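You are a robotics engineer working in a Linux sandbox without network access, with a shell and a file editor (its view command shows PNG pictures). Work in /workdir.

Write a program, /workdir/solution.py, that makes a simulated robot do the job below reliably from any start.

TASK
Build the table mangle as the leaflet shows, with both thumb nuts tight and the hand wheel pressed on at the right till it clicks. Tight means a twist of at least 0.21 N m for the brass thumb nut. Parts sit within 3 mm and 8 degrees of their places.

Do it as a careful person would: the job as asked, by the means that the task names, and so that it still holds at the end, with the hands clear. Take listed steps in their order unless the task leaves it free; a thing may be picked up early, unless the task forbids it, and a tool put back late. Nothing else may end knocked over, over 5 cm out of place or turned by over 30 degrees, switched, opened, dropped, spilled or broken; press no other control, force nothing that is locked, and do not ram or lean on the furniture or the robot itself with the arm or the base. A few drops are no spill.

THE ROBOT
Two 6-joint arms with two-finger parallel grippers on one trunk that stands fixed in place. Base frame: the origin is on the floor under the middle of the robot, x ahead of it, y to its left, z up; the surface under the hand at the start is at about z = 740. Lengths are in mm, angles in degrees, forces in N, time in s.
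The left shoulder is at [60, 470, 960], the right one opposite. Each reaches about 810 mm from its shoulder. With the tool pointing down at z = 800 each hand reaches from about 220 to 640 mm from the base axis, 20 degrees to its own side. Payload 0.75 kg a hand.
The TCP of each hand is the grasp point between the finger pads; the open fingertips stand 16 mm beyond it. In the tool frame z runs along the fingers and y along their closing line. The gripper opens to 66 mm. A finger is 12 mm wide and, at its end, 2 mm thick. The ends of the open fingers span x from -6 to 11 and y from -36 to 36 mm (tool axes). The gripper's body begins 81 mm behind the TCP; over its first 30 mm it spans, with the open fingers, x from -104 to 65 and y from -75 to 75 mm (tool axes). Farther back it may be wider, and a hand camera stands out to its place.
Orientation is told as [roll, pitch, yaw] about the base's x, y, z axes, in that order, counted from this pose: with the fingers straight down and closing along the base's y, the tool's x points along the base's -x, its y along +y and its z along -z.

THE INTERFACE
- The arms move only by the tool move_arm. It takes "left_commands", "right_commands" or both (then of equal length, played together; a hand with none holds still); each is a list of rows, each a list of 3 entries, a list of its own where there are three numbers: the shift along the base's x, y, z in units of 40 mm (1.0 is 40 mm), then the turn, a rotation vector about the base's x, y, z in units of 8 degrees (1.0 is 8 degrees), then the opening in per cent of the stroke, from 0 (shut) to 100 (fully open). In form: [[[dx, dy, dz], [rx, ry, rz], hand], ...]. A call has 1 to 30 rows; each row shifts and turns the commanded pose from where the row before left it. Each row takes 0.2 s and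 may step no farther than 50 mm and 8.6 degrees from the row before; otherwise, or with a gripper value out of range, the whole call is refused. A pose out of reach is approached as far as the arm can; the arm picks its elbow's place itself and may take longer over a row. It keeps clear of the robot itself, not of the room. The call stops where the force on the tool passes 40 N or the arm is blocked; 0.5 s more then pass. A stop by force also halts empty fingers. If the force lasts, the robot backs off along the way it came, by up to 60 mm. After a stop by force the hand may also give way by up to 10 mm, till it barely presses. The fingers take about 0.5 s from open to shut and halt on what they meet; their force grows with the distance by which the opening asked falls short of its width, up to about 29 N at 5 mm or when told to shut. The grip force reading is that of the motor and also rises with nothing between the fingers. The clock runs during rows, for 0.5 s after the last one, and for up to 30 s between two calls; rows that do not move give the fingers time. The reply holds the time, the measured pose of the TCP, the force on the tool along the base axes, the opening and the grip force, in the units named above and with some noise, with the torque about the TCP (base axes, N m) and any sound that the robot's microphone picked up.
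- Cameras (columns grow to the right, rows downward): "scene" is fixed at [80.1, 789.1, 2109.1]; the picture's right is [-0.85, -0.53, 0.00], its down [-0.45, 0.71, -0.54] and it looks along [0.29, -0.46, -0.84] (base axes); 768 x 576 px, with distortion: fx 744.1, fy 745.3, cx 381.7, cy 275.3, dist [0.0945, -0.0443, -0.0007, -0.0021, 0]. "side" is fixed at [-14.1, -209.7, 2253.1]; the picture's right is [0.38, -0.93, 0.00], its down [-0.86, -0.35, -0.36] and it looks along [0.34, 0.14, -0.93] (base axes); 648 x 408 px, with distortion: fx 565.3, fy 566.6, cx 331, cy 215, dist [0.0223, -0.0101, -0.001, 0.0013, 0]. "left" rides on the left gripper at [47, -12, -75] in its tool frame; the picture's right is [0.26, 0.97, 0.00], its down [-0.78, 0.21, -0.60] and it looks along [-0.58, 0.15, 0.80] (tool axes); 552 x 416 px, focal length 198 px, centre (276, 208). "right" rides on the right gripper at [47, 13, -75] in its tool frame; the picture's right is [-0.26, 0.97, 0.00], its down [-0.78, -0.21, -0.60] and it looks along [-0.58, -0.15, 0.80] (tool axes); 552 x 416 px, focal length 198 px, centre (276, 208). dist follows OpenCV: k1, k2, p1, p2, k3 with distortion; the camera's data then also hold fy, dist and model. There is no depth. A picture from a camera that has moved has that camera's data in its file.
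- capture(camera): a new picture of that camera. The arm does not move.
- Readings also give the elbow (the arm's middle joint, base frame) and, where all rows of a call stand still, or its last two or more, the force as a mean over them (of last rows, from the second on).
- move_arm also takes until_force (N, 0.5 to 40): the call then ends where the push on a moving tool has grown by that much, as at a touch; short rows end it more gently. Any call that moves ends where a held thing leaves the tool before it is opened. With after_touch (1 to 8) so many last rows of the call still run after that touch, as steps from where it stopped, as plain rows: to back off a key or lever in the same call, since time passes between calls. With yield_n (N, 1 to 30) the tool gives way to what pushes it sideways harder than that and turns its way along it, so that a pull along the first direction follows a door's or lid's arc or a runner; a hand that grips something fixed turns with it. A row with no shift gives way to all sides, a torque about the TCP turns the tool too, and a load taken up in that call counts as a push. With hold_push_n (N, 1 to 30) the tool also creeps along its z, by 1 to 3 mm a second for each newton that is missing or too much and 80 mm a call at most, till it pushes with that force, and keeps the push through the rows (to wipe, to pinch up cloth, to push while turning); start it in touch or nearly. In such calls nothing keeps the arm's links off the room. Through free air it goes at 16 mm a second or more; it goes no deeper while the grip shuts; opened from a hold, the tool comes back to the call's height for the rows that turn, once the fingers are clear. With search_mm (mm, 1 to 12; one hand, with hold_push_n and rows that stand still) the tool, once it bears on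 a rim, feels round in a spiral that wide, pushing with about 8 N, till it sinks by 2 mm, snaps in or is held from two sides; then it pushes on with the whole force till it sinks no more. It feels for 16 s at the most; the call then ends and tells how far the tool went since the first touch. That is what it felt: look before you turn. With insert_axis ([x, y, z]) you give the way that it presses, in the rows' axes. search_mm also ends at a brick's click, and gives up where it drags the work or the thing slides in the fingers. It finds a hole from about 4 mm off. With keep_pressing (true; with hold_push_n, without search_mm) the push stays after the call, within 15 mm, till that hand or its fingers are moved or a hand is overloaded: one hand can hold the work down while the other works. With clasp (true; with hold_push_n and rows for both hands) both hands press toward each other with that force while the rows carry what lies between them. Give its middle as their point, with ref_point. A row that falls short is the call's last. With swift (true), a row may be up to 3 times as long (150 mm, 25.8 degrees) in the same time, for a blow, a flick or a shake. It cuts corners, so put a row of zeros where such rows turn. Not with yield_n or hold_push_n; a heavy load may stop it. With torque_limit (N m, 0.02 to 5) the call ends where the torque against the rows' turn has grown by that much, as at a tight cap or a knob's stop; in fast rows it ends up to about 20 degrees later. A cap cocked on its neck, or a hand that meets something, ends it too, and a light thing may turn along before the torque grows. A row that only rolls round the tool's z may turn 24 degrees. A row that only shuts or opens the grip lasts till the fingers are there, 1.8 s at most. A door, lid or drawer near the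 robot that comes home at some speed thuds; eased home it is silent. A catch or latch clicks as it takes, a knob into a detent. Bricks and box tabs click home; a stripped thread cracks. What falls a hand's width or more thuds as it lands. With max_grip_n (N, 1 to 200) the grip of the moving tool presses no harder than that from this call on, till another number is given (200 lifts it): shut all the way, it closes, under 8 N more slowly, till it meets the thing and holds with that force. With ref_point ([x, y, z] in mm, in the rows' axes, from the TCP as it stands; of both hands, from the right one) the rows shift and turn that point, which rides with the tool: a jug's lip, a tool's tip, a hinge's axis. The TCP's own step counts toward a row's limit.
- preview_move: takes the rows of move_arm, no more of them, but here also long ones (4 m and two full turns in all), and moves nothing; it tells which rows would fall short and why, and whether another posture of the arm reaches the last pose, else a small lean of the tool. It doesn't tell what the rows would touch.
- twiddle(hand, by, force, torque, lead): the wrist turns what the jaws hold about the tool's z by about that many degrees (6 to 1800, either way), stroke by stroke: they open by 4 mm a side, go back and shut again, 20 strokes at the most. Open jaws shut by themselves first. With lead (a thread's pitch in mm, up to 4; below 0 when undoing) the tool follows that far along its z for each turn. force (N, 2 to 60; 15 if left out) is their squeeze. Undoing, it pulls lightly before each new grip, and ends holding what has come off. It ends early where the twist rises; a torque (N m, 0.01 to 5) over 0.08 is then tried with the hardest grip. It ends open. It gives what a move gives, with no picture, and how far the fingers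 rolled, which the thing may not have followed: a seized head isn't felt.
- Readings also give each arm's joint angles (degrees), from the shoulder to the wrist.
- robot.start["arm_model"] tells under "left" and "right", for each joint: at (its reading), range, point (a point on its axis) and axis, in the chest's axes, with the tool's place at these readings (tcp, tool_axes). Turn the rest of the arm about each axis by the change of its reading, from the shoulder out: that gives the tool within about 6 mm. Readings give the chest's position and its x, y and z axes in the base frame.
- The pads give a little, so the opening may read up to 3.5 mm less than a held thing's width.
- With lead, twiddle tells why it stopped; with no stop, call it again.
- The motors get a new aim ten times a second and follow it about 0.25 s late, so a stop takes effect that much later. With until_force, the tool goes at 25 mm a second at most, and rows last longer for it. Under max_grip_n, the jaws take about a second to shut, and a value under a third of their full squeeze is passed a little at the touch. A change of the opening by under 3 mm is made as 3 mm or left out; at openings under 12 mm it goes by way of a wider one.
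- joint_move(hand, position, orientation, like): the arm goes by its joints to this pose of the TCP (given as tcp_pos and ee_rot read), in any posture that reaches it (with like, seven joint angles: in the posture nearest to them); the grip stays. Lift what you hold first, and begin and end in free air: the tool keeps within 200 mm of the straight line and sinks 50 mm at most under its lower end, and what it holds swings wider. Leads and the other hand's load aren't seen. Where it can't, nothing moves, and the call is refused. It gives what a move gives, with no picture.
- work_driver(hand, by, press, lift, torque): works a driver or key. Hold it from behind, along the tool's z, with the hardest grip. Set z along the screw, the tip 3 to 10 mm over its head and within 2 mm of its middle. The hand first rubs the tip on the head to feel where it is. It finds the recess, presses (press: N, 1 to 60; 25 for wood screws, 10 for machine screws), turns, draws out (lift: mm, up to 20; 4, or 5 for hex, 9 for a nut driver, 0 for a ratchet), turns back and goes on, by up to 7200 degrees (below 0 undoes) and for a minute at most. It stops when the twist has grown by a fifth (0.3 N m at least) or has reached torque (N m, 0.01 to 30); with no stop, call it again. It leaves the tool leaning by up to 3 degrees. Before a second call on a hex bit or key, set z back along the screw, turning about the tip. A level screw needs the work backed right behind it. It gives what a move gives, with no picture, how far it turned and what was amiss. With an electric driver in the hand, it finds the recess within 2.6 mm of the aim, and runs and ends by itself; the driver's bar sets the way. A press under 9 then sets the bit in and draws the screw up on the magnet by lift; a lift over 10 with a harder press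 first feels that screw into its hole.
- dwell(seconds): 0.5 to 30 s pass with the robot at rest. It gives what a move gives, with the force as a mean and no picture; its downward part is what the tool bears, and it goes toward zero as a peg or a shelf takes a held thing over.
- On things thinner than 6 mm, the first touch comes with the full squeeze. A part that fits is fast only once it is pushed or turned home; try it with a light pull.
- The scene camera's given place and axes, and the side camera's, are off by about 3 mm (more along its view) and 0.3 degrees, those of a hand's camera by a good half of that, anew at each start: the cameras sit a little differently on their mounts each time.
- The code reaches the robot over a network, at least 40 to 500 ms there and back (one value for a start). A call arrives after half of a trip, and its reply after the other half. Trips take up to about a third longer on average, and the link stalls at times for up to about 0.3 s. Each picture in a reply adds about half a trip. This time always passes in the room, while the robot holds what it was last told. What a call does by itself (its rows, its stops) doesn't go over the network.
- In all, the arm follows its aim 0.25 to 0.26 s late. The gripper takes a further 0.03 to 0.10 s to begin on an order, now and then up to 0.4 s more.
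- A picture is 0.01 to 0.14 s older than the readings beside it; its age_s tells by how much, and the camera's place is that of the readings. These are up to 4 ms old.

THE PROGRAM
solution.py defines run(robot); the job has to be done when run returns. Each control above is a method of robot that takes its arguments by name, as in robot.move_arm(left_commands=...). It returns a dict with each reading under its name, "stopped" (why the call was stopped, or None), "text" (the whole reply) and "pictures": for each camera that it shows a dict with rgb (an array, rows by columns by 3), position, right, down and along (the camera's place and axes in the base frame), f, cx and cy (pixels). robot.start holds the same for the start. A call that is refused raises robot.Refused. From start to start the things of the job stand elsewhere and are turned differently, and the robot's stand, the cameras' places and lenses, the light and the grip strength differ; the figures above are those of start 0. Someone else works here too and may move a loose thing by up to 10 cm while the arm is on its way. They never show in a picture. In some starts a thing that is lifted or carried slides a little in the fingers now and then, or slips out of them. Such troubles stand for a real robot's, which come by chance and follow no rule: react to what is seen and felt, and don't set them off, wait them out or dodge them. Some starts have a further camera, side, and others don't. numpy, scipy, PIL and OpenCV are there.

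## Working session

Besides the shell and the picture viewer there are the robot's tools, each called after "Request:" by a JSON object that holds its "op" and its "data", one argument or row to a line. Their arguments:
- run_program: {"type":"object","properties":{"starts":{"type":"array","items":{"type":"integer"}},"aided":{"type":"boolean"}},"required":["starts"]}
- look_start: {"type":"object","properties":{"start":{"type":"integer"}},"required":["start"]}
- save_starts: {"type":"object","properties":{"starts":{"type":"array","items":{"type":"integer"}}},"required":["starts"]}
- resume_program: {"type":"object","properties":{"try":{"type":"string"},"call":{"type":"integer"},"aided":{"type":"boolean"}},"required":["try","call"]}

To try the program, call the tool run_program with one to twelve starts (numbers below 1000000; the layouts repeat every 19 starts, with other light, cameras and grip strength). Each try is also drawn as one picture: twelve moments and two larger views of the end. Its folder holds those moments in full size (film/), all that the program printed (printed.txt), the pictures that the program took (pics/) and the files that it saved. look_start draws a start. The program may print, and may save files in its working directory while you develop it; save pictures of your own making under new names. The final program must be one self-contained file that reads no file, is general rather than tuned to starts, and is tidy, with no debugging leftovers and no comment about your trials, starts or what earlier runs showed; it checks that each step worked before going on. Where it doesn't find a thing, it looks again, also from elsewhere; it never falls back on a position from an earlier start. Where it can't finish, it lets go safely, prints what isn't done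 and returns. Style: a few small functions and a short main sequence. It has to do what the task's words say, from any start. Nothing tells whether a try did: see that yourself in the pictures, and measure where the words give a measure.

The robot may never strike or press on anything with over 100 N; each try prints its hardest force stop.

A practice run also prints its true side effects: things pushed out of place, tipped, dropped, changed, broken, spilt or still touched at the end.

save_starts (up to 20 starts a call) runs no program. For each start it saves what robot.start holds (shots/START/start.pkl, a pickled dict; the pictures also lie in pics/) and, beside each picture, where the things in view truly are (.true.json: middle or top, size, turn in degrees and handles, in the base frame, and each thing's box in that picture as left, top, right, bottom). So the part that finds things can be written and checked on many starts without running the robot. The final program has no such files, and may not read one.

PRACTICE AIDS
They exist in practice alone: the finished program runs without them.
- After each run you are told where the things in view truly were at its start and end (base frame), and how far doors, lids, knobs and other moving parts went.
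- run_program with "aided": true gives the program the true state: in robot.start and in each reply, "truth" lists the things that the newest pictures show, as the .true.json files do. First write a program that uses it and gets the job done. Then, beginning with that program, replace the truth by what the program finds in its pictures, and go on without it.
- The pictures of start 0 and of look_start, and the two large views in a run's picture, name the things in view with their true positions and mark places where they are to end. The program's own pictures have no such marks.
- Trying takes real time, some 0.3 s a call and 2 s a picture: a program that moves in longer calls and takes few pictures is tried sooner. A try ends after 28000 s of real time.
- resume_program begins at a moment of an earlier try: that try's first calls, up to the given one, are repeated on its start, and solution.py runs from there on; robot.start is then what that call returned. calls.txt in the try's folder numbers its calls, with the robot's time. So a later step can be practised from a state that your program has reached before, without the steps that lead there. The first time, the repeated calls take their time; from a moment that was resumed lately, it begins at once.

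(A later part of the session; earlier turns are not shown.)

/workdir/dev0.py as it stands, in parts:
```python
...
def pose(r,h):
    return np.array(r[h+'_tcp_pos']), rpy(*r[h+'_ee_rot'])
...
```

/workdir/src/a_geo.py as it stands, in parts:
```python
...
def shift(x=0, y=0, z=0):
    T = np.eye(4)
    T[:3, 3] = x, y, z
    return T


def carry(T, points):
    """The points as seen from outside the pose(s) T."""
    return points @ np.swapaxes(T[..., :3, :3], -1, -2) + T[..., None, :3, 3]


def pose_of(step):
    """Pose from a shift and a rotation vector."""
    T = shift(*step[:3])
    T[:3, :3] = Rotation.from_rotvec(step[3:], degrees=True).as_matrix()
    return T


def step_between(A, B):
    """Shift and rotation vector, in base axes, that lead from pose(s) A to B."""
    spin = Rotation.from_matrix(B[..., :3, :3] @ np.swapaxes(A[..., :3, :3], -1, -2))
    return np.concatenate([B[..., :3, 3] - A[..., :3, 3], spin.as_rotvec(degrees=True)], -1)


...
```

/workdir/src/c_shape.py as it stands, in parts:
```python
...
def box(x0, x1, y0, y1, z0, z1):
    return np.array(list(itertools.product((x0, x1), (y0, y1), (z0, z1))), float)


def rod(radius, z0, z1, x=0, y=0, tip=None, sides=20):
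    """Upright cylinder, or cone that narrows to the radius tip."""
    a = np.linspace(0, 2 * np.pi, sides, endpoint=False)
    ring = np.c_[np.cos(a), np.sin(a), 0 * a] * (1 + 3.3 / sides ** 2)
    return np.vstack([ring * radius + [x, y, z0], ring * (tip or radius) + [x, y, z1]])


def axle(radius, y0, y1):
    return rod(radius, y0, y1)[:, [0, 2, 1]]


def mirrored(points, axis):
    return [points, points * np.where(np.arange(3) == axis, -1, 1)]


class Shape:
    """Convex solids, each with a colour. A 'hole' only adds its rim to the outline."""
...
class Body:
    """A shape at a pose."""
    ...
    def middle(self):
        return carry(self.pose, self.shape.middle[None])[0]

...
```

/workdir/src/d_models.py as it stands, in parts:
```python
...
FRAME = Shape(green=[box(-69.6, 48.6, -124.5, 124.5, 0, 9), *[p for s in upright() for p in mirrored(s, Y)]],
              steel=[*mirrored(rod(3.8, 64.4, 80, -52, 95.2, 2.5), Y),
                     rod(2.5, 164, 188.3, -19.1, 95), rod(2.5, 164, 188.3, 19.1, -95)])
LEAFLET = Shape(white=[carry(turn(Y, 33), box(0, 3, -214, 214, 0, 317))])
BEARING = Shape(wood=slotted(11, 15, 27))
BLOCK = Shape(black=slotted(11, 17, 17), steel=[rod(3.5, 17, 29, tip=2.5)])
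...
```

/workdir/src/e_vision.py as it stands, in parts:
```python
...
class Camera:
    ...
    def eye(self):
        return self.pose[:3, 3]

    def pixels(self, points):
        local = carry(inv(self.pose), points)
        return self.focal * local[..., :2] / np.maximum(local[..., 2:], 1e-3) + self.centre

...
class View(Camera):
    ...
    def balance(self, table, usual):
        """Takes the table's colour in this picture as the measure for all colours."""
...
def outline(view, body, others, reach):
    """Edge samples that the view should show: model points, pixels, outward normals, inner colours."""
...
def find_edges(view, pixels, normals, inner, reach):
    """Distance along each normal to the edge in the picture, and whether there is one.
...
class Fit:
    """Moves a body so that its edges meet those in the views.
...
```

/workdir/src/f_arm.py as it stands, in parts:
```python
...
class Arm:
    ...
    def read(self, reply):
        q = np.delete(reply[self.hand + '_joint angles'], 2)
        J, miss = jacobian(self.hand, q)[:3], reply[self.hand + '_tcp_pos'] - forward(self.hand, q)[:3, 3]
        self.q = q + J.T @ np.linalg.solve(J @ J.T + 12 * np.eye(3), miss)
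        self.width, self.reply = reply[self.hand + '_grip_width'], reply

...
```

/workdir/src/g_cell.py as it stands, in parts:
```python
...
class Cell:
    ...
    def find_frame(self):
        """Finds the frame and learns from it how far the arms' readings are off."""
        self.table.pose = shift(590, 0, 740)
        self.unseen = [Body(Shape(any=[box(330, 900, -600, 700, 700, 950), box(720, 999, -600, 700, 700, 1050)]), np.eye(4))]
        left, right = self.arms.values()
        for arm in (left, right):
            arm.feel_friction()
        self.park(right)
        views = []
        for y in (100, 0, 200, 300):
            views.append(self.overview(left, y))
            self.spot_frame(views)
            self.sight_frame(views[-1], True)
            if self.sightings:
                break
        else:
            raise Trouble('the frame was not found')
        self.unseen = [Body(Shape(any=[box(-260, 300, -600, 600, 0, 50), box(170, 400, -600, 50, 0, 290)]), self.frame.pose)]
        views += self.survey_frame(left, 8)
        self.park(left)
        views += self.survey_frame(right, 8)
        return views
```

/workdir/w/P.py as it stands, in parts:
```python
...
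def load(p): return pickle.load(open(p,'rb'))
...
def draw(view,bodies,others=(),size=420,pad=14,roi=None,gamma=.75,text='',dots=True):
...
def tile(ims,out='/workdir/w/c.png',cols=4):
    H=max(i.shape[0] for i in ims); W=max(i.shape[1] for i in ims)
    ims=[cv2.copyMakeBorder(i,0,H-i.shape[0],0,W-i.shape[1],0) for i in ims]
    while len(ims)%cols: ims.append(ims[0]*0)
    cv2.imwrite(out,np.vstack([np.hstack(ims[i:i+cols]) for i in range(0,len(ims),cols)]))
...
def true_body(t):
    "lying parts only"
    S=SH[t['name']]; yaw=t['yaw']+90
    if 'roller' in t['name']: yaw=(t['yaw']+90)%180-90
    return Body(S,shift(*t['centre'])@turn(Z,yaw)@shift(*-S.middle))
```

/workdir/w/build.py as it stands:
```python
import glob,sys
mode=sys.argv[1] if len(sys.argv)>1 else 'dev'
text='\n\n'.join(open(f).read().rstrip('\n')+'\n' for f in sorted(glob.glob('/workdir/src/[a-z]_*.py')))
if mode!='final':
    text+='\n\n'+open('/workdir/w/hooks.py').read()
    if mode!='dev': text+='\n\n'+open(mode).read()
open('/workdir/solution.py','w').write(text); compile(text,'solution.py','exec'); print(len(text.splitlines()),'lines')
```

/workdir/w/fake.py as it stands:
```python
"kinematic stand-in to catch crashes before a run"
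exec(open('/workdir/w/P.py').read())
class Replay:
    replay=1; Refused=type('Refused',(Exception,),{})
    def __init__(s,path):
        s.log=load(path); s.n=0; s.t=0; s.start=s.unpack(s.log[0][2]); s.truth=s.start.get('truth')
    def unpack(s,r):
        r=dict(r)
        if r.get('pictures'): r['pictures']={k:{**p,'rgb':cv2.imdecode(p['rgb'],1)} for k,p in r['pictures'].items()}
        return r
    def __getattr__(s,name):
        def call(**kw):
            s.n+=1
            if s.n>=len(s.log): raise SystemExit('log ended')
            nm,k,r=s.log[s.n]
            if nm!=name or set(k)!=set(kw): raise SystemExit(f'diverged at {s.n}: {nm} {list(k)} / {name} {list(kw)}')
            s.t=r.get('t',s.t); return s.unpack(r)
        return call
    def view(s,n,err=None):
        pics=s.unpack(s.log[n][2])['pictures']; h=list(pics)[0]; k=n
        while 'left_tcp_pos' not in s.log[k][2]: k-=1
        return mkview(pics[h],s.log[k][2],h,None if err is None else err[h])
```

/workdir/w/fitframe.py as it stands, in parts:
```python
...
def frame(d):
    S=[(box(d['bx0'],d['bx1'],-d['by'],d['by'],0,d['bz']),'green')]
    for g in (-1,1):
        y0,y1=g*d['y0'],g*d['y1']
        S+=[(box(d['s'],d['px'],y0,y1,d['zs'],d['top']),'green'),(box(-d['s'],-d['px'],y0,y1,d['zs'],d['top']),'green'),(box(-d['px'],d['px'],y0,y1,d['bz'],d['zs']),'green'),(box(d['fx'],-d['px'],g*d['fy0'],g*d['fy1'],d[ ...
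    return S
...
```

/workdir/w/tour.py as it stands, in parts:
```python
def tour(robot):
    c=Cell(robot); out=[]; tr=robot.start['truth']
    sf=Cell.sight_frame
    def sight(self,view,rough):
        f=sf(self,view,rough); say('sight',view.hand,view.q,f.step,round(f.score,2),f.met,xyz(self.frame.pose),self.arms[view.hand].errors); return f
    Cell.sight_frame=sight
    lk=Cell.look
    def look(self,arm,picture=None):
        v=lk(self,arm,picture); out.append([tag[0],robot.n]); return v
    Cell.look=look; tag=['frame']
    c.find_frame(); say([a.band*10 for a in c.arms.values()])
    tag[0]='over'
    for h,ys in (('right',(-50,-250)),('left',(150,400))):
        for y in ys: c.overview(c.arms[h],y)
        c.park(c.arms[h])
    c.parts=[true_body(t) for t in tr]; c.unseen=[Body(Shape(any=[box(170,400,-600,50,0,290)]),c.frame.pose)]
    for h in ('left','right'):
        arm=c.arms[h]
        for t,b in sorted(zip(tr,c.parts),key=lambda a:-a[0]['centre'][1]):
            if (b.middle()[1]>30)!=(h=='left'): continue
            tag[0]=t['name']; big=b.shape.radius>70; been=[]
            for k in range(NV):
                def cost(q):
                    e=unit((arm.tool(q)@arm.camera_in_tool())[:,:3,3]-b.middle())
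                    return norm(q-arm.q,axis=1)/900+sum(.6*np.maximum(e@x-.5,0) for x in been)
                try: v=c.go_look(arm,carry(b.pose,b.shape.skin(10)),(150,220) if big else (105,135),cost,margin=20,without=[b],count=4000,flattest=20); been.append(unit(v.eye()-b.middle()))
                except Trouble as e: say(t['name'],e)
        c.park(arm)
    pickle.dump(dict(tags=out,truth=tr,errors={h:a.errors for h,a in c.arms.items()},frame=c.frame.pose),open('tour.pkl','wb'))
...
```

View /workdir/w/c.png

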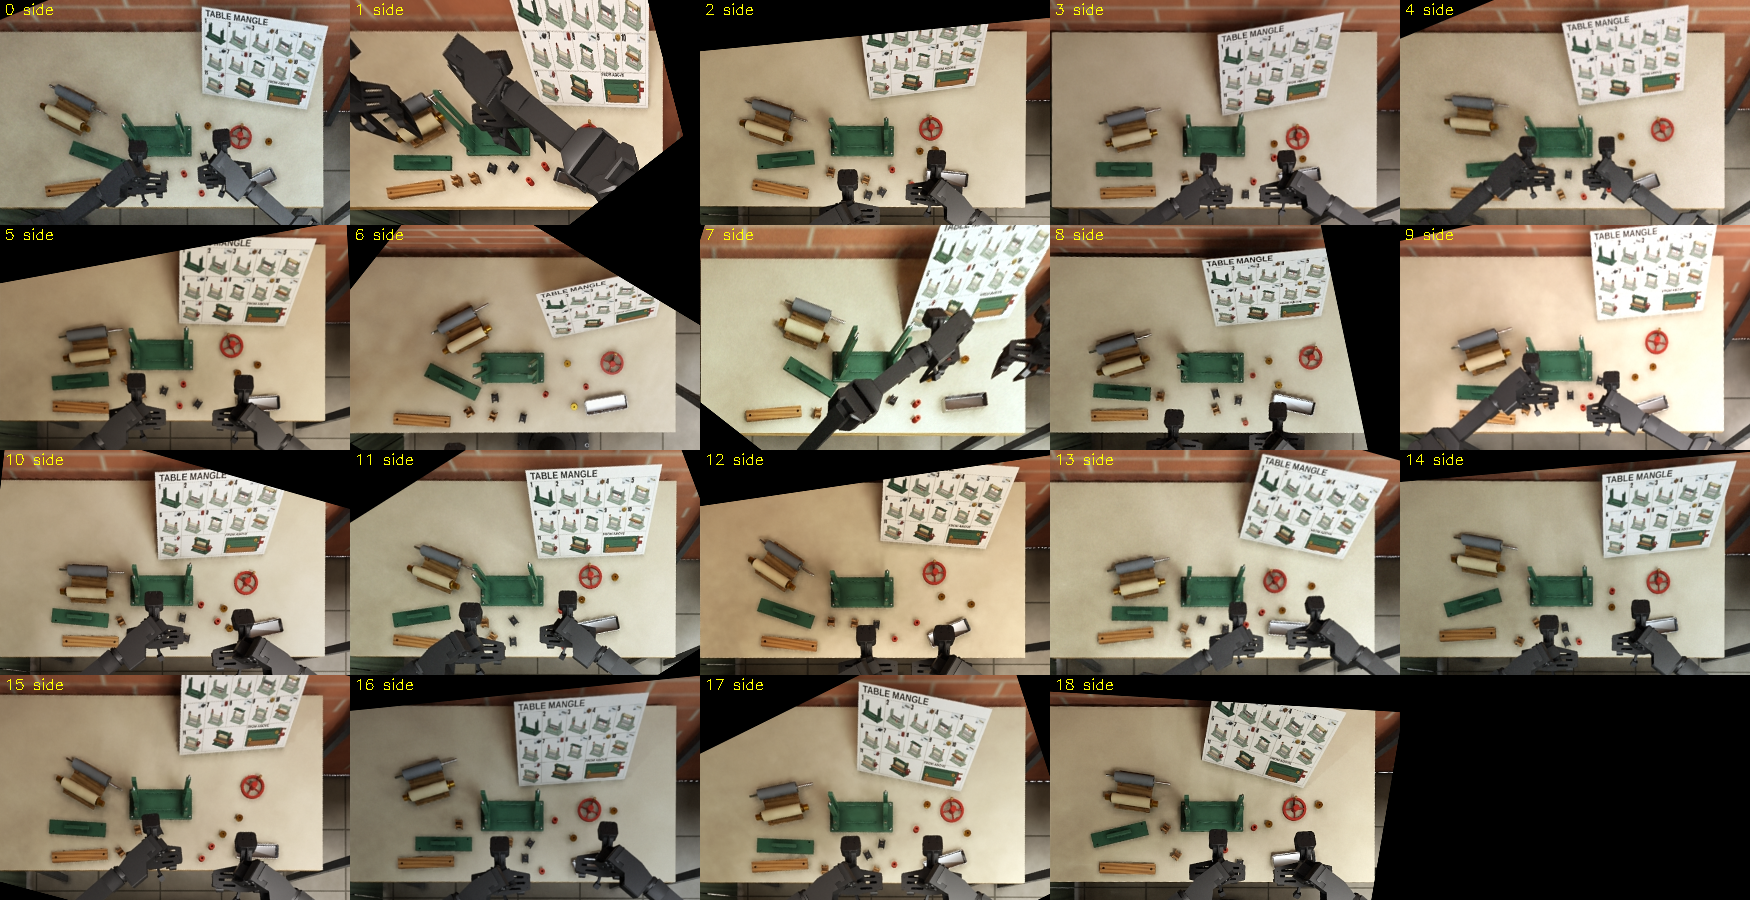

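```bash
cd /workdir; python - <<'EOF'
import re
s=open('src/d_models.py').read()
s=s.replace("BEARING = ","LEAFLET_ZONE = Shape(white=[np.vstack([box(95, 450, -620, 50, 0, 0), box(260, 450, -620, 50, 280, 280)])])\nBEARING = ",1)
open('src/d_models.py','w').write(s)
s=open('src/g_cell.py').read()
s=s.replace("[Body(Shape(any=[box(-260, 300, -600, 600, 0, 50), box(170, 400, -600, 50, 0, 290)]), self.frame.pose)]","[Body(shape, self.frame.pose) for shape in (Shape(any=[box(-260, 300, -600, 600, 0, 50)]), LEAFLET_ZONE)]")
open('src/g_cell.py','w').write(s)
s=open('w/tour.py').read()
s=s.replace("Body(Shape(any=[box(170,400,-600,50,0,290)]),c.frame.pose)","Body(LEAFLET_ZONE,c.frame.pose)").replace("NV=2","NV=3").replace("(150,220) if big else (105,135)","(170,260) if big else (105,150)")
open('w/tour.py','w').write(s)
EOF
python w/build.py w/tour.py
```

```text
874 lines
```

Request:
{"op": "run_program", "data": {
  "starts": [24,26,20],
  "aided": true
}}

```text
start 24: the program ran to its end; ended at 341 s after 150 calls; force stops 0; side effects: none; picture: runs/014_start24/film.png
truly, at the start (base frame, mm): drip pan middle [433.0, -281.0, 752.0], turned -87.0 degrees; wooden bearing middle [531.0, 242.0, 753.0], turned -123.0 degrees; pressure block middle [485.0, 90.0, 754.0], turned -110.0 degrees; rubber buffer middle [511.0, 14.0, 752.0], turned -110.0 degrees; wooden bearing middle [469.0, 179.0, 753.0], turned -59.0 degrees; pressure block middle [433.0, -43.0, 754.0], turned -124.0 degrees; rubber buffer middle [425.0, 28.0, 752.0], turned -103.0 degrees; grey roller middle [706.0, 375.0, 768.0], turned -172.0 degrees; cream roller middle [620.0, 378.0, 768.0], turned 8.0 degrees; top bar middle [526.0, 425.0, 753.0], turned -85.0 degrees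; feed board middle [420.0, 422.0, 746.0], turned -92.0 degrees; brass thumb nut middle [555.0, -201.0, 748.0], turned -106.0 degrees; brass thumb nut middle [588.0, -280.0, 748.0], turned -86.0 degrees; hand wheel middle [665.0, -178.0, 757.0], turned -66.0 degrees
truly, at the end (base frame, mm): drip pan middle [433.0, -281.0, 752.0], turned -87.0 degrees; wooden bearing middle [531.0, 242.0, 753.0], turned -123.0 degrees; pressure block middle [485.0, 90.0, 754.0], turned -110.0 degrees; rubber buffer middle [511.0, 14.0, 752.0], turned -110.0 degrees; wooden bearing middle [469.0, 179.0, 753.0], turned -59.0 degrees; pressure block middle [433.0, -43.0, 754.0], turned -124.0 degrees; rubber buffer middle [425.0, 28.0, 752.0], turned -103.0 degrees; grey roller middle [706.0, 375.0, 768.0], turned -172.0 degrees; cream roller middle [620.0, 378.0, 768.0], turned 8.0 degrees; top bar middle [526.0, 425.0, 753.0], turned -85.0 degrees; feed board middle [420.0, 422.0, 746.0], turned -92.0 degrees; brass thumb nut middle [555.0, -201.0, 748.0], turned -106.0 degrees; brass thumb nut middle [588.0, -280.0, 748.0], turned -86.0 degrees; hand wheel middle [665.0, -178.0, 757.0], turned -66.0 degrees

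start 26: the program ran to its end; ended at 386 s after 147 calls; force stops 0; side effects: none; picture: runs/014_start26/film.png
truly, at the start (base frame, mm): drip pan middle [434.0, -296.0, 752.0], turned -84.0 degrees; wooden bearing middle [392.0, 286.0, 753.0], turned -94.0 degrees; pressure block middle [454.0, 86.0, 754.0], turned -107.0 degrees; rubber buffer middle [368.0, -106.0, 752.0], turned -67.0 degrees; wooden bearing middle [412.0, 210.0, 753.0], turned -108.0 degrees; pressure block middle [444.0, -14.0, 754.0], turned -116.0 degrees; rubber buffer middle [429.0, -107.0, 752.0], turned -113.0 degrees; grey roller middle [782.0, 300.0, 768.0], turned 159.0 degrees; cream roller middle [708.0, 343.0, 768.0], turned -21.0 degrees; top bar middle [540.0, 311.0, 753.0], turned -122.0 degrees; feed board middle [393.0, 459.0, 746.0], turned -85.0 degrees; brass thumb nut middle [532.0, -160.0, 748.0], turned -64.0 degrees; brass thumb nut middle [606.0, -300.0, 748.0], turned -74.0 degrees; hand wheel middle [633.0, -205.0, 757.0], turned -66.0 degrees
truly, at the end (base frame, mm): drip pan middle [434.0, -296.0, 752.0], turned -84.0 degrees; wooden bearing middle [392.0, 286.0, 753.0], turned -94.0 degrees; pressure block middle [454.0, 86.0, 754.0], turned -107.0 degrees; rubber buffer middle [368.0, -106.0, 752.0], turned -67.0 degrees; wooden bearing middle [403.0, 121.0, 753.0], turned -123.0 degrees; pressure block middle [444.0, -14.0, 754.0], turned -116.0 degrees; rubber buffer middle [429.0, -107.0, 752.0], turned -113.0 degrees; grey roller middle [782.0, 300.0, 768.0], turned 159.0 degrees; cream roller middle [708.0, 343.0, 768.0], turned -21.0 degrees; top bar middle [540.0, 311.0, 753.0], turned -122.0 degrees; feed board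 middle [393.0, 459.0, 746.0], turned -85.0 degrees; brass thumb nut middle [532.0, -160.0, 748.0], turned -64.0 degrees; brass thumb nut middle [606.0, -300.0, 748.0], turned -74.0 degrees; hand wheel middle [633.0, -205.0, 757.0], turned -66.0 degrees

start 20: the program ran to its end; ended at 327 s after 147 calls; force stops 0; side effects: none; picture: runs/014_start20/film.png
truly, at the start (base frame, mm): drip pan middle [412.0, -161.0, 752.0], turned -107.0 degrees; wooden bearing middle [413.0, 309.0, 753.0], turned -79.0 degrees; pressure block middle [469.0, 88.0, 754.0], turned -125.0 degrees; rubber buffer middle [412.0, 21.0, 752.0], turned -70.0 degrees; wooden bearing middle [423.0, 239.0, 753.0], turned -70.0 degrees; pressure block middle [463.0, 170.0, 754.0], turned -108.0 degrees; rubber buffer middle [471.0, -40.0, 752.0], turned -72.0 degrees; grey roller middle [694.0, 465.0, 768.0], turned -152.0 degrees; cream roller middle [612.0, 438.0, 768.0], turned 28.0 degrees; top bar middle [491.0, 451.0, 753.0], turned -91.0 degrees; feed board middle [385.0, 477.0, 746.0], turned -81.0 degrees; brass thumb nut middle [562.0, -89.0, 748.0], turned -70.0 degrees; brass thumb nut middle [502.0, -142.0, 748.0], turned -125.0 degrees; hand wheel middle [596.0, -208.0, 757.0], turned -103.0 degrees
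truly, at the end (base frame, mm): drip pan middle [412.0, -161.0, 752.0], turned -107.0 degrees; wooden bearing middle [413.0, 309.0, 753.0], turned -79.0 degrees; pressure block middle [388.0, 126.0, 755.0], turned -122.0 degrees; rubber buffer middle [412.0, 21.0, 752.0], turned -70.0 degrees; wooden bearing middle [423.0, 239.0, 753.0], turned -70.0 degrees; pressure block middle [463.0, 170.0, 754.0], turned -108.0 degrees; rubber buffer middle [471.0, -40.0, 752.0], turned -72.0 degrees; grey roller middle [694.0, 465.0, 768.0], turned -152.0 degrees; cream roller middle [612.0, 438.0, 768.0], turned 28.0 degrees; top bar middle [491.0, 451.0, 753.0], turned -91.0 degrees; feed board middle [385.0, 477.0, 746.0], turned -81.0 degrees; brass thumb nut middle [562.0, -89.0, 748.0], turned -70.0 degrees; brass thumb nut middle [502.0, -142.0, 748.0], turned -125.0 degrees; hand wheel middle [596.0, -208.0, 757.0], turned -103.0 degrees
```

```bash
cd /workdir; cat > w/ds.py <<'EOF'
exec(open('/workdir/w/fake.py').read())
RUNS=['013_start2','014_start24','014_start26','014_start20']
def dataset(names=None,runs=RUNS):
    for run in runs:
        R=Replay(f'/workdir/runs/{run}/log.pkl'); T=load(f'/workdir/runs/{run}/tour.pkl')
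        bodies=[true_body(t) for t in T['truth']]; fr=Body(FRAME,T['frame']); tone={}
        for tag,n in T['tags']:
            if names and tag not in names and len(tone)==2: continue
            v=R.view(n,T['errors']); tone[v.hand]=v.balance(T['frame'],tone.get(v.hand))
            if names and tag not in names: continue
            c=[b for t,b in zip(T['truth'],bodies) if t['name']==tag]
            b=min(c,key=lambda b:norm(v.pixels(b.middle()[None])[0]-[276,150])+norm(b.middle()-v.eye())) if c else None
            yield types.SimpleNamespace(run=run,n=n,tag=tag,v=v,b=b,others=[fr]+[o for o in bodies if o is not b],T=T,bodies=bodies,frame=fr)
EOF
python - <<'EOF'
exec(open('/workdir/w/ds.py').read())
ims=[draw(d.v,[d.b],size=560,dots=False,pad=25,text=f'{d.run} {d.n}') for d in dataset(['grey roller'])]
tile(ims[:9],cols=3)
EOF
for s in 24 26 20; do grep -v '^$' runs/014_start$s/printed.txt | tail -n 5 | cut -c1-250; done
```

```text
[52 127s] sight right [ 43.7  40.5  66.3  19.8  18.7 113.2] [ 0.5  0.7  0.4  0.1 -0.1 -0.1] 0.69 649 [641.2 102.1 743.1   0.    0.    0.3] [ 1.1  0.  -0.1 -2.7 -0.7  2.8 -0.9 -2.7 -1.6  0.  -0.   0. ]
[54 131s] sight right [ 50.3  55.1  57.9 -61.2  13.6 159.7] [-0.3  0.6 -0.1  0.2  0.1 -0. ] 0.63 572 [641.2 101.9 743.1   0.    0.    0.3] [ 1.1  0.  -0.1 -2.7 -0.7  2.8 -0.9 -2.6 -1.6  0.  -0.  -0. ]
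[54 131s] [array([1.5, 7.6, 3.6, 2.2, 2.9, 1.2]), array([0.9, 9.8, 2.1, 1.6, 2.5, 2. ])]
[92 209s] wooden bearing no place for the left camera to look from
cpu 13 calls 150
[50 132s] sight right [ 42.6  39.9  52.7   7.9  59.1 -37.4] [-0.4  0.5  0.7  0.1  0.   0. ] 0.71 738 [590.2 102.3 743.9   0.    0.    0.4] [ 0.4  0.2 -0.6 -0.6  0.   7.2  1.8  0.  -3.  -0.1  0.2  0.1]
[52 137s] sight right [41.1 31.  81.1 33.5 25.5 20.8] [ 0.4  1.1  0.6  0.2 -0.  -0.1] 0.77 849 [590.3 102.3 743.9   0.    0.    0.4] [ 0.4  0.3 -0.7 -0.6  0.   7.2  1.8 -0.1 -3.1 -0.2  0.2  0.1]
[52 137s] [array([0.7, 9.1, 2.8, 2. , 2.7, 0.8]), array([0.7, 7.8, 2.1, 2.6, 3.6, 0.8])]
[96 244s] wooden bearing no place for the left camera to look from
cpu 14 calls 147
[49 112s] sight right [ 59.   43.9  68.7 -48.2  36.   -2.8] [-0.4  0.3 -0.1  0.   0.1  0.1] 0.68 731 [590.6 146.6 741.6   0.    0.   -0.4] [ 0.2  0.2 -0.1 -1.8  0.5 -0.5  0.1  0.3  1.3 -0.2  0.1  0.1]
[51 117s] sight right [45.  37.1 69.7 23.9 28.9 42.5] [ 0.4  1.4  0.5  0.4  0.  -0. ] 0.75 814 [590.7 146.7 741.5   0.    0.   -0.4] [ 0.2  0.2 -0.1 -1.8  0.5 -0.5  0.1  0.1  1.3 -0.2  0.1  0.1]
[51 117s] [array([1.5, 8.1, 2.7, 1.1, 2.7, 2.2]), array([1.1, 8.5, 3.2, 1.6, 2.4, 1.4])]
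[134 299s] brass thumb nut no place for the right camera to look from
cpu 14 calls 147
```

View /workdir/w/c.png

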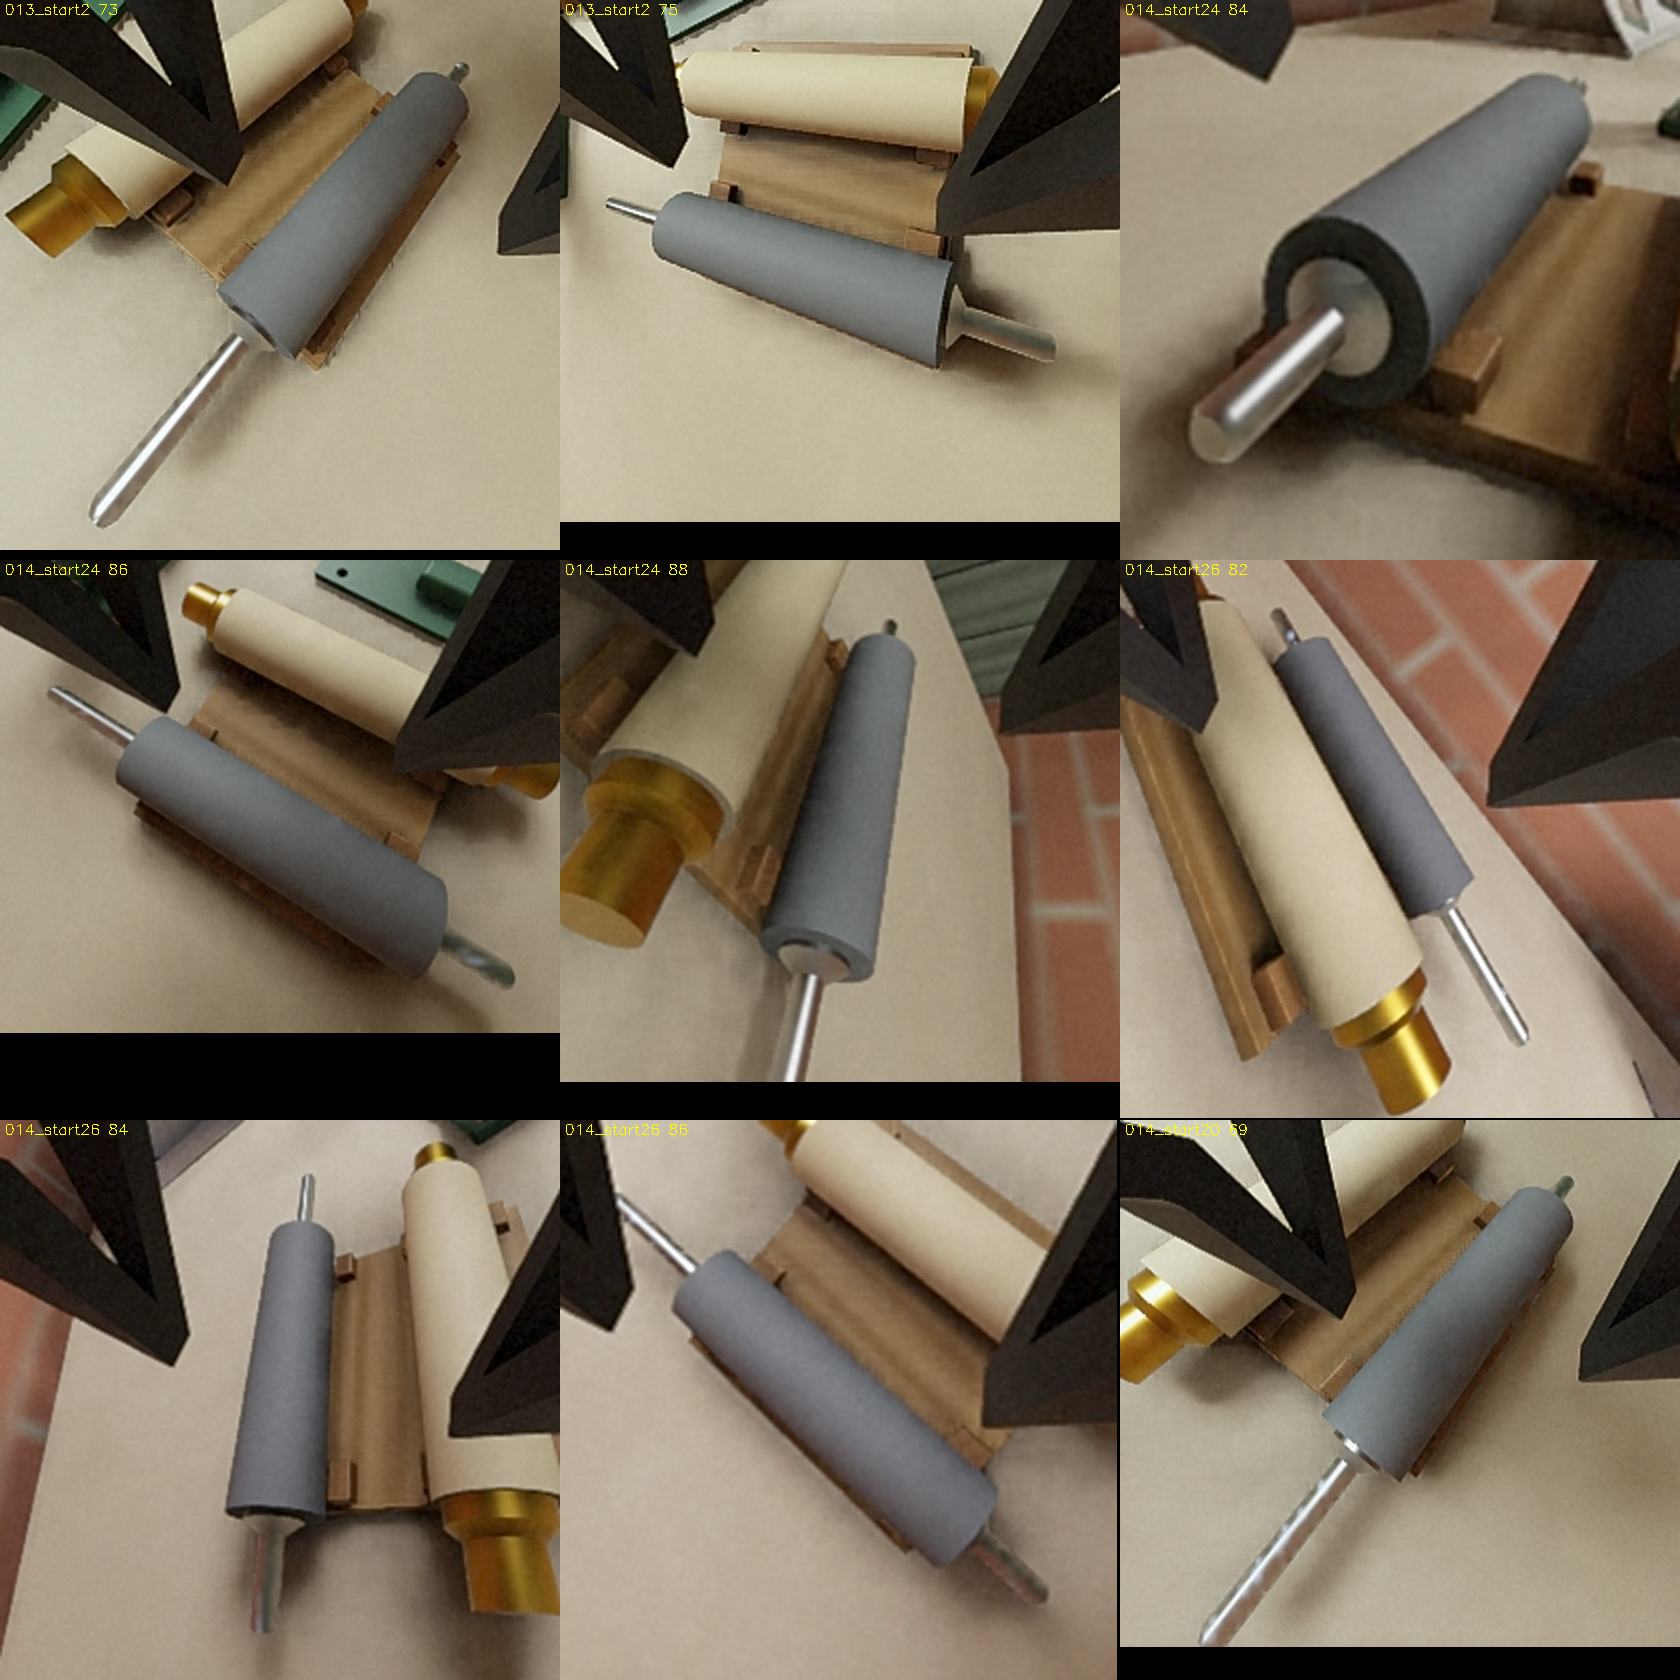

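```bash
cd /workdir; cat > w/dims.py <<'EOF'
exec(open('/workdir/w/ds.py').read())
from scipy.spatial import cKDTree
def fitdims(make,p0,data,sig=2.0,rounds=(4,3,2,2,1.5,1.5),doubt=np.array([5,5,5,.7,.7,2]),first=(12,8,6,4,3),minscore=.3):
    names=list(p0); p=np.array([p0[k] for k in names],float); pz=p.copy()
    mk=lambda p: make(types.SimpleNamespace(**dict(zip(names,p))))
    S=mk(p)
    for d in data:
        d.start=d.b.pose; d.pose=Fit(Body(S,d.start),[d.v],d.others,doubt,first,pivot=shift(*d.b.middle())).pose
    for reach in rounds:
        S=mk(p); D=[]
        for k in range(len(p)):
            S2=mk(p+.02*np.eye(len(p))[k]); t=cKDTree(np.c_[S2.points,abs(S2.along)]); dist,i=t.query(np.c_[S.points,abs(S.along)])
            D.append(np.where(dist[:,None]<.1,(S2.points[i]-S.points)/.02,0))
        D=np.stack(D,-1); tree=cKDTree(S.points); n=len(p); H=np.eye(n)/sig**2; g=-(p-pz)/sig**2; back=[]; sc=[]
        for d in data:
            b=Body(S,d.pose); pts,pix,nor,inner=outline(d.v,b,d.others,reach)
            if len(pts)<20: d.score=0; continue
            off,ok=find_edges(d.v,pix,nor,inner,min(reach,3)); d.score=(ok&(abs(off)<1)).sum()/(len(pts)+10); sc.append(d.score)
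            if d.score<minscore: continue
            pts,nor,miss=pts[ok],nor[ok],off[ok]; W=carry(d.pose,pts); L=carry(inv(d.v.pose),W); c=b.middle()
            sl=(np.c_[nor,-(nor*L[:,:2]).sum(1)/L[:,2]]*d.v.focal/L[:,2:])@d.v.pose[:3,:3].T
            Jp=np.c_[sl,np.radians(np.cross(W-c,sl))]; Jd=np.einsum('nk,nkp->np',sl@d.pose[:3,:3],D[tree.query(pts)[1]])
            w=1/(1+(miss/(.3*reach))**2)/(.3*reach)**2/4
            cur=step_between(d.start@shift(*S.middle),d.pose@shift(*S.middle))
            A=Jp.T@(Jp*w[:,None])+np.diag(1/doubt**2); B=Jp.T@(Jd*w[:,None]); a=Jp.T@(miss*w)-cur/doubt**2
            H+=Jd.T@(Jd*w[:,None])-B.T@inv(A)@B; g+=Jd.T@(miss*w)-B.T@inv(A)@a; back.append((d,A,B,a,c))
        dp=np.linalg.solve(H,g); p+=dp
        for d,A,B,a,c in back: d.pose=shift(*c)@pose_of(np.linalg.solve(A,a-B@dp))@shift(*-c)@d.pose
    print('score',np.round(np.median(sc),2),len(back),' '.join(f'{k}={v:.2f}±{s:.2f}' for k,v,s in zip(names,p,np.sqrt(np.diag(inv(H))))))
    S=mk(p)
    for d in data: d.fit=Body(S,d.pose)
    return S
def cone(r0,r1,y0,y1): return rod(r0,y0,y1,tip=r1)[:,[0,2,1]]
EOF
cat > w/d1.py <<'EOF'
exec(open('/workdir/w/dims.py').read())
ims=[]
def go(name,make,p0,show=3,**k):
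    data=list(dataset([name])); print(name,end=' '); 
    if 'prep' in k: k.pop('prep')(data)
    fitdims(make,p0,data,**k)
    for d in sorted(data,key=lambda d:-d.score)[:show*2:2]: ims.append(draw(d.v,[d.fit],size=440,text=f'{d.run} {d.n} {d.score:.2f}'))
def grey(p): return Shape(grey=[axle(20,-p.h,p.h)],steel=[axle(p.r,-p.long+p.ch,p.short),cone(p.r,p.r-1.5,-p.long+p.ch,-p.long),*mirrored(cone(p.cr,p.r,p.h,p.h+p.cl),Y)])
go('grey roller',grey,dict(h=75,r=4.5,long=143,short=109,cr=13,cl=6,ch=3),4)
def cream(p): return Shape(cream=[axle(20,-p.h,p.h)],brass=[*mirrored(axle(p.r,p.h,103),Y),*mirrored(axle(p.cr,p.h,p.h+p.c1),Y),*mirrored(cone(p.cr,p.r,p.h+p.c1,p.h+p.c2),Y)])
go('cream roller',cream,dict(h=75,r=11,cr=16,c1=6,c2=10),4)
go('top bar',lambda p:Shape(green=[box(-p.w,p.w,-112,112,0,p.t),box(-p.rw,p.rw,-p.rl,p.rl,p.t,p.h)],hole=[rod(p.r,0,p.t,-p.x,p.y),rod(p.r,0,p.t,p.x,-p.y)]),dict(w=28,t=10,rw=7,rl=42,h=26,r=4.3,x=19,y=95),2)
go('feed board',lambda p:Shape(wood=[box(-p.w,p.w,-110,110,0,p.t)],hole=mirrored(rod(p.r,0,p.t,p.x,p.y),Y)),dict(w=21,t=12,r=5,x=0,y=95),2)
tile(ims,cols=4)
EOF
time python w/d1.py
```

```text
grey roller score 0.58 11 h=74.49±0.24 r=3.96±0.10 long=140.54±0.48 short=109.76±0.32 cr=12.28±0.13 cl=6.03±0.19 ch=2.74±0.23
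cream roller score 0.8 11 h=75.36±0.08 r=11.69±0.05 cr=16.87±0.05 c1=6.84±0.07 c2=10.49±0.10
top bar score 0.69 11 w=28.00±0.06 t=7.44±0.11 rw=7.02±0.09 rl=43.15±0.24 h=24.00±0.16 r=3.34±0.07 x=19.52±0.12 y=94.90±0.12
feed board score 0.82 11 w=20.76±0.05 t=11.19±0.12 r=4.35±0.06 x=-0.02±0.09 y=95.03±0.11
real	0m9.863s
user	0m9.847s
sys	0m0.150s
```

View /workdir/w/c.png

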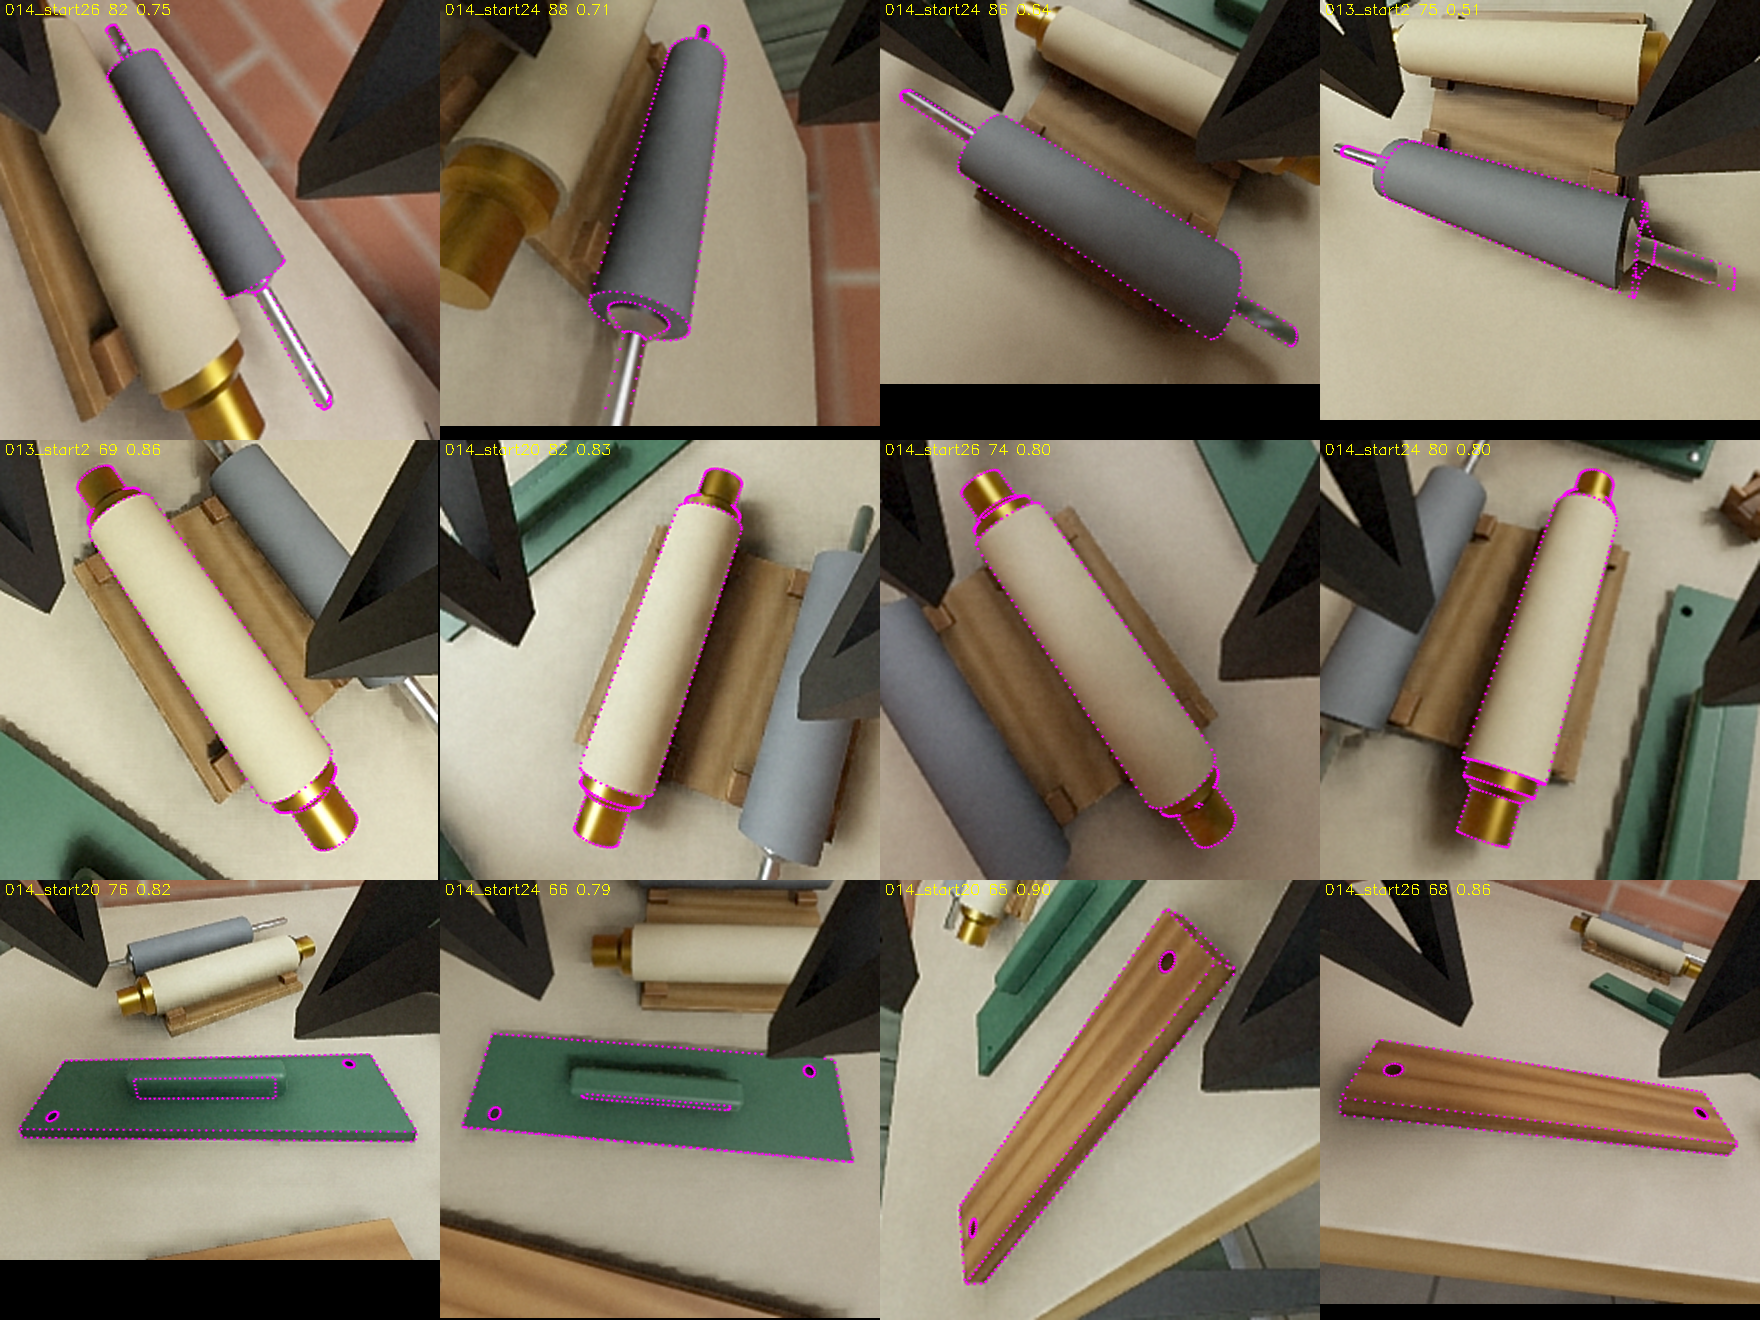

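```bash
cd /workdir; python - <<'EOF'
exec(open('/workdir/w/ds.py').read())
ims=[draw(d.v,[d.b],size=460,dots=False,pad=15,text=f'{d.run} {d.n}') for d in dataset(['drip pan'])]
tile(ims[:12],cols=4)
EOF
```

```text
(no output)
```

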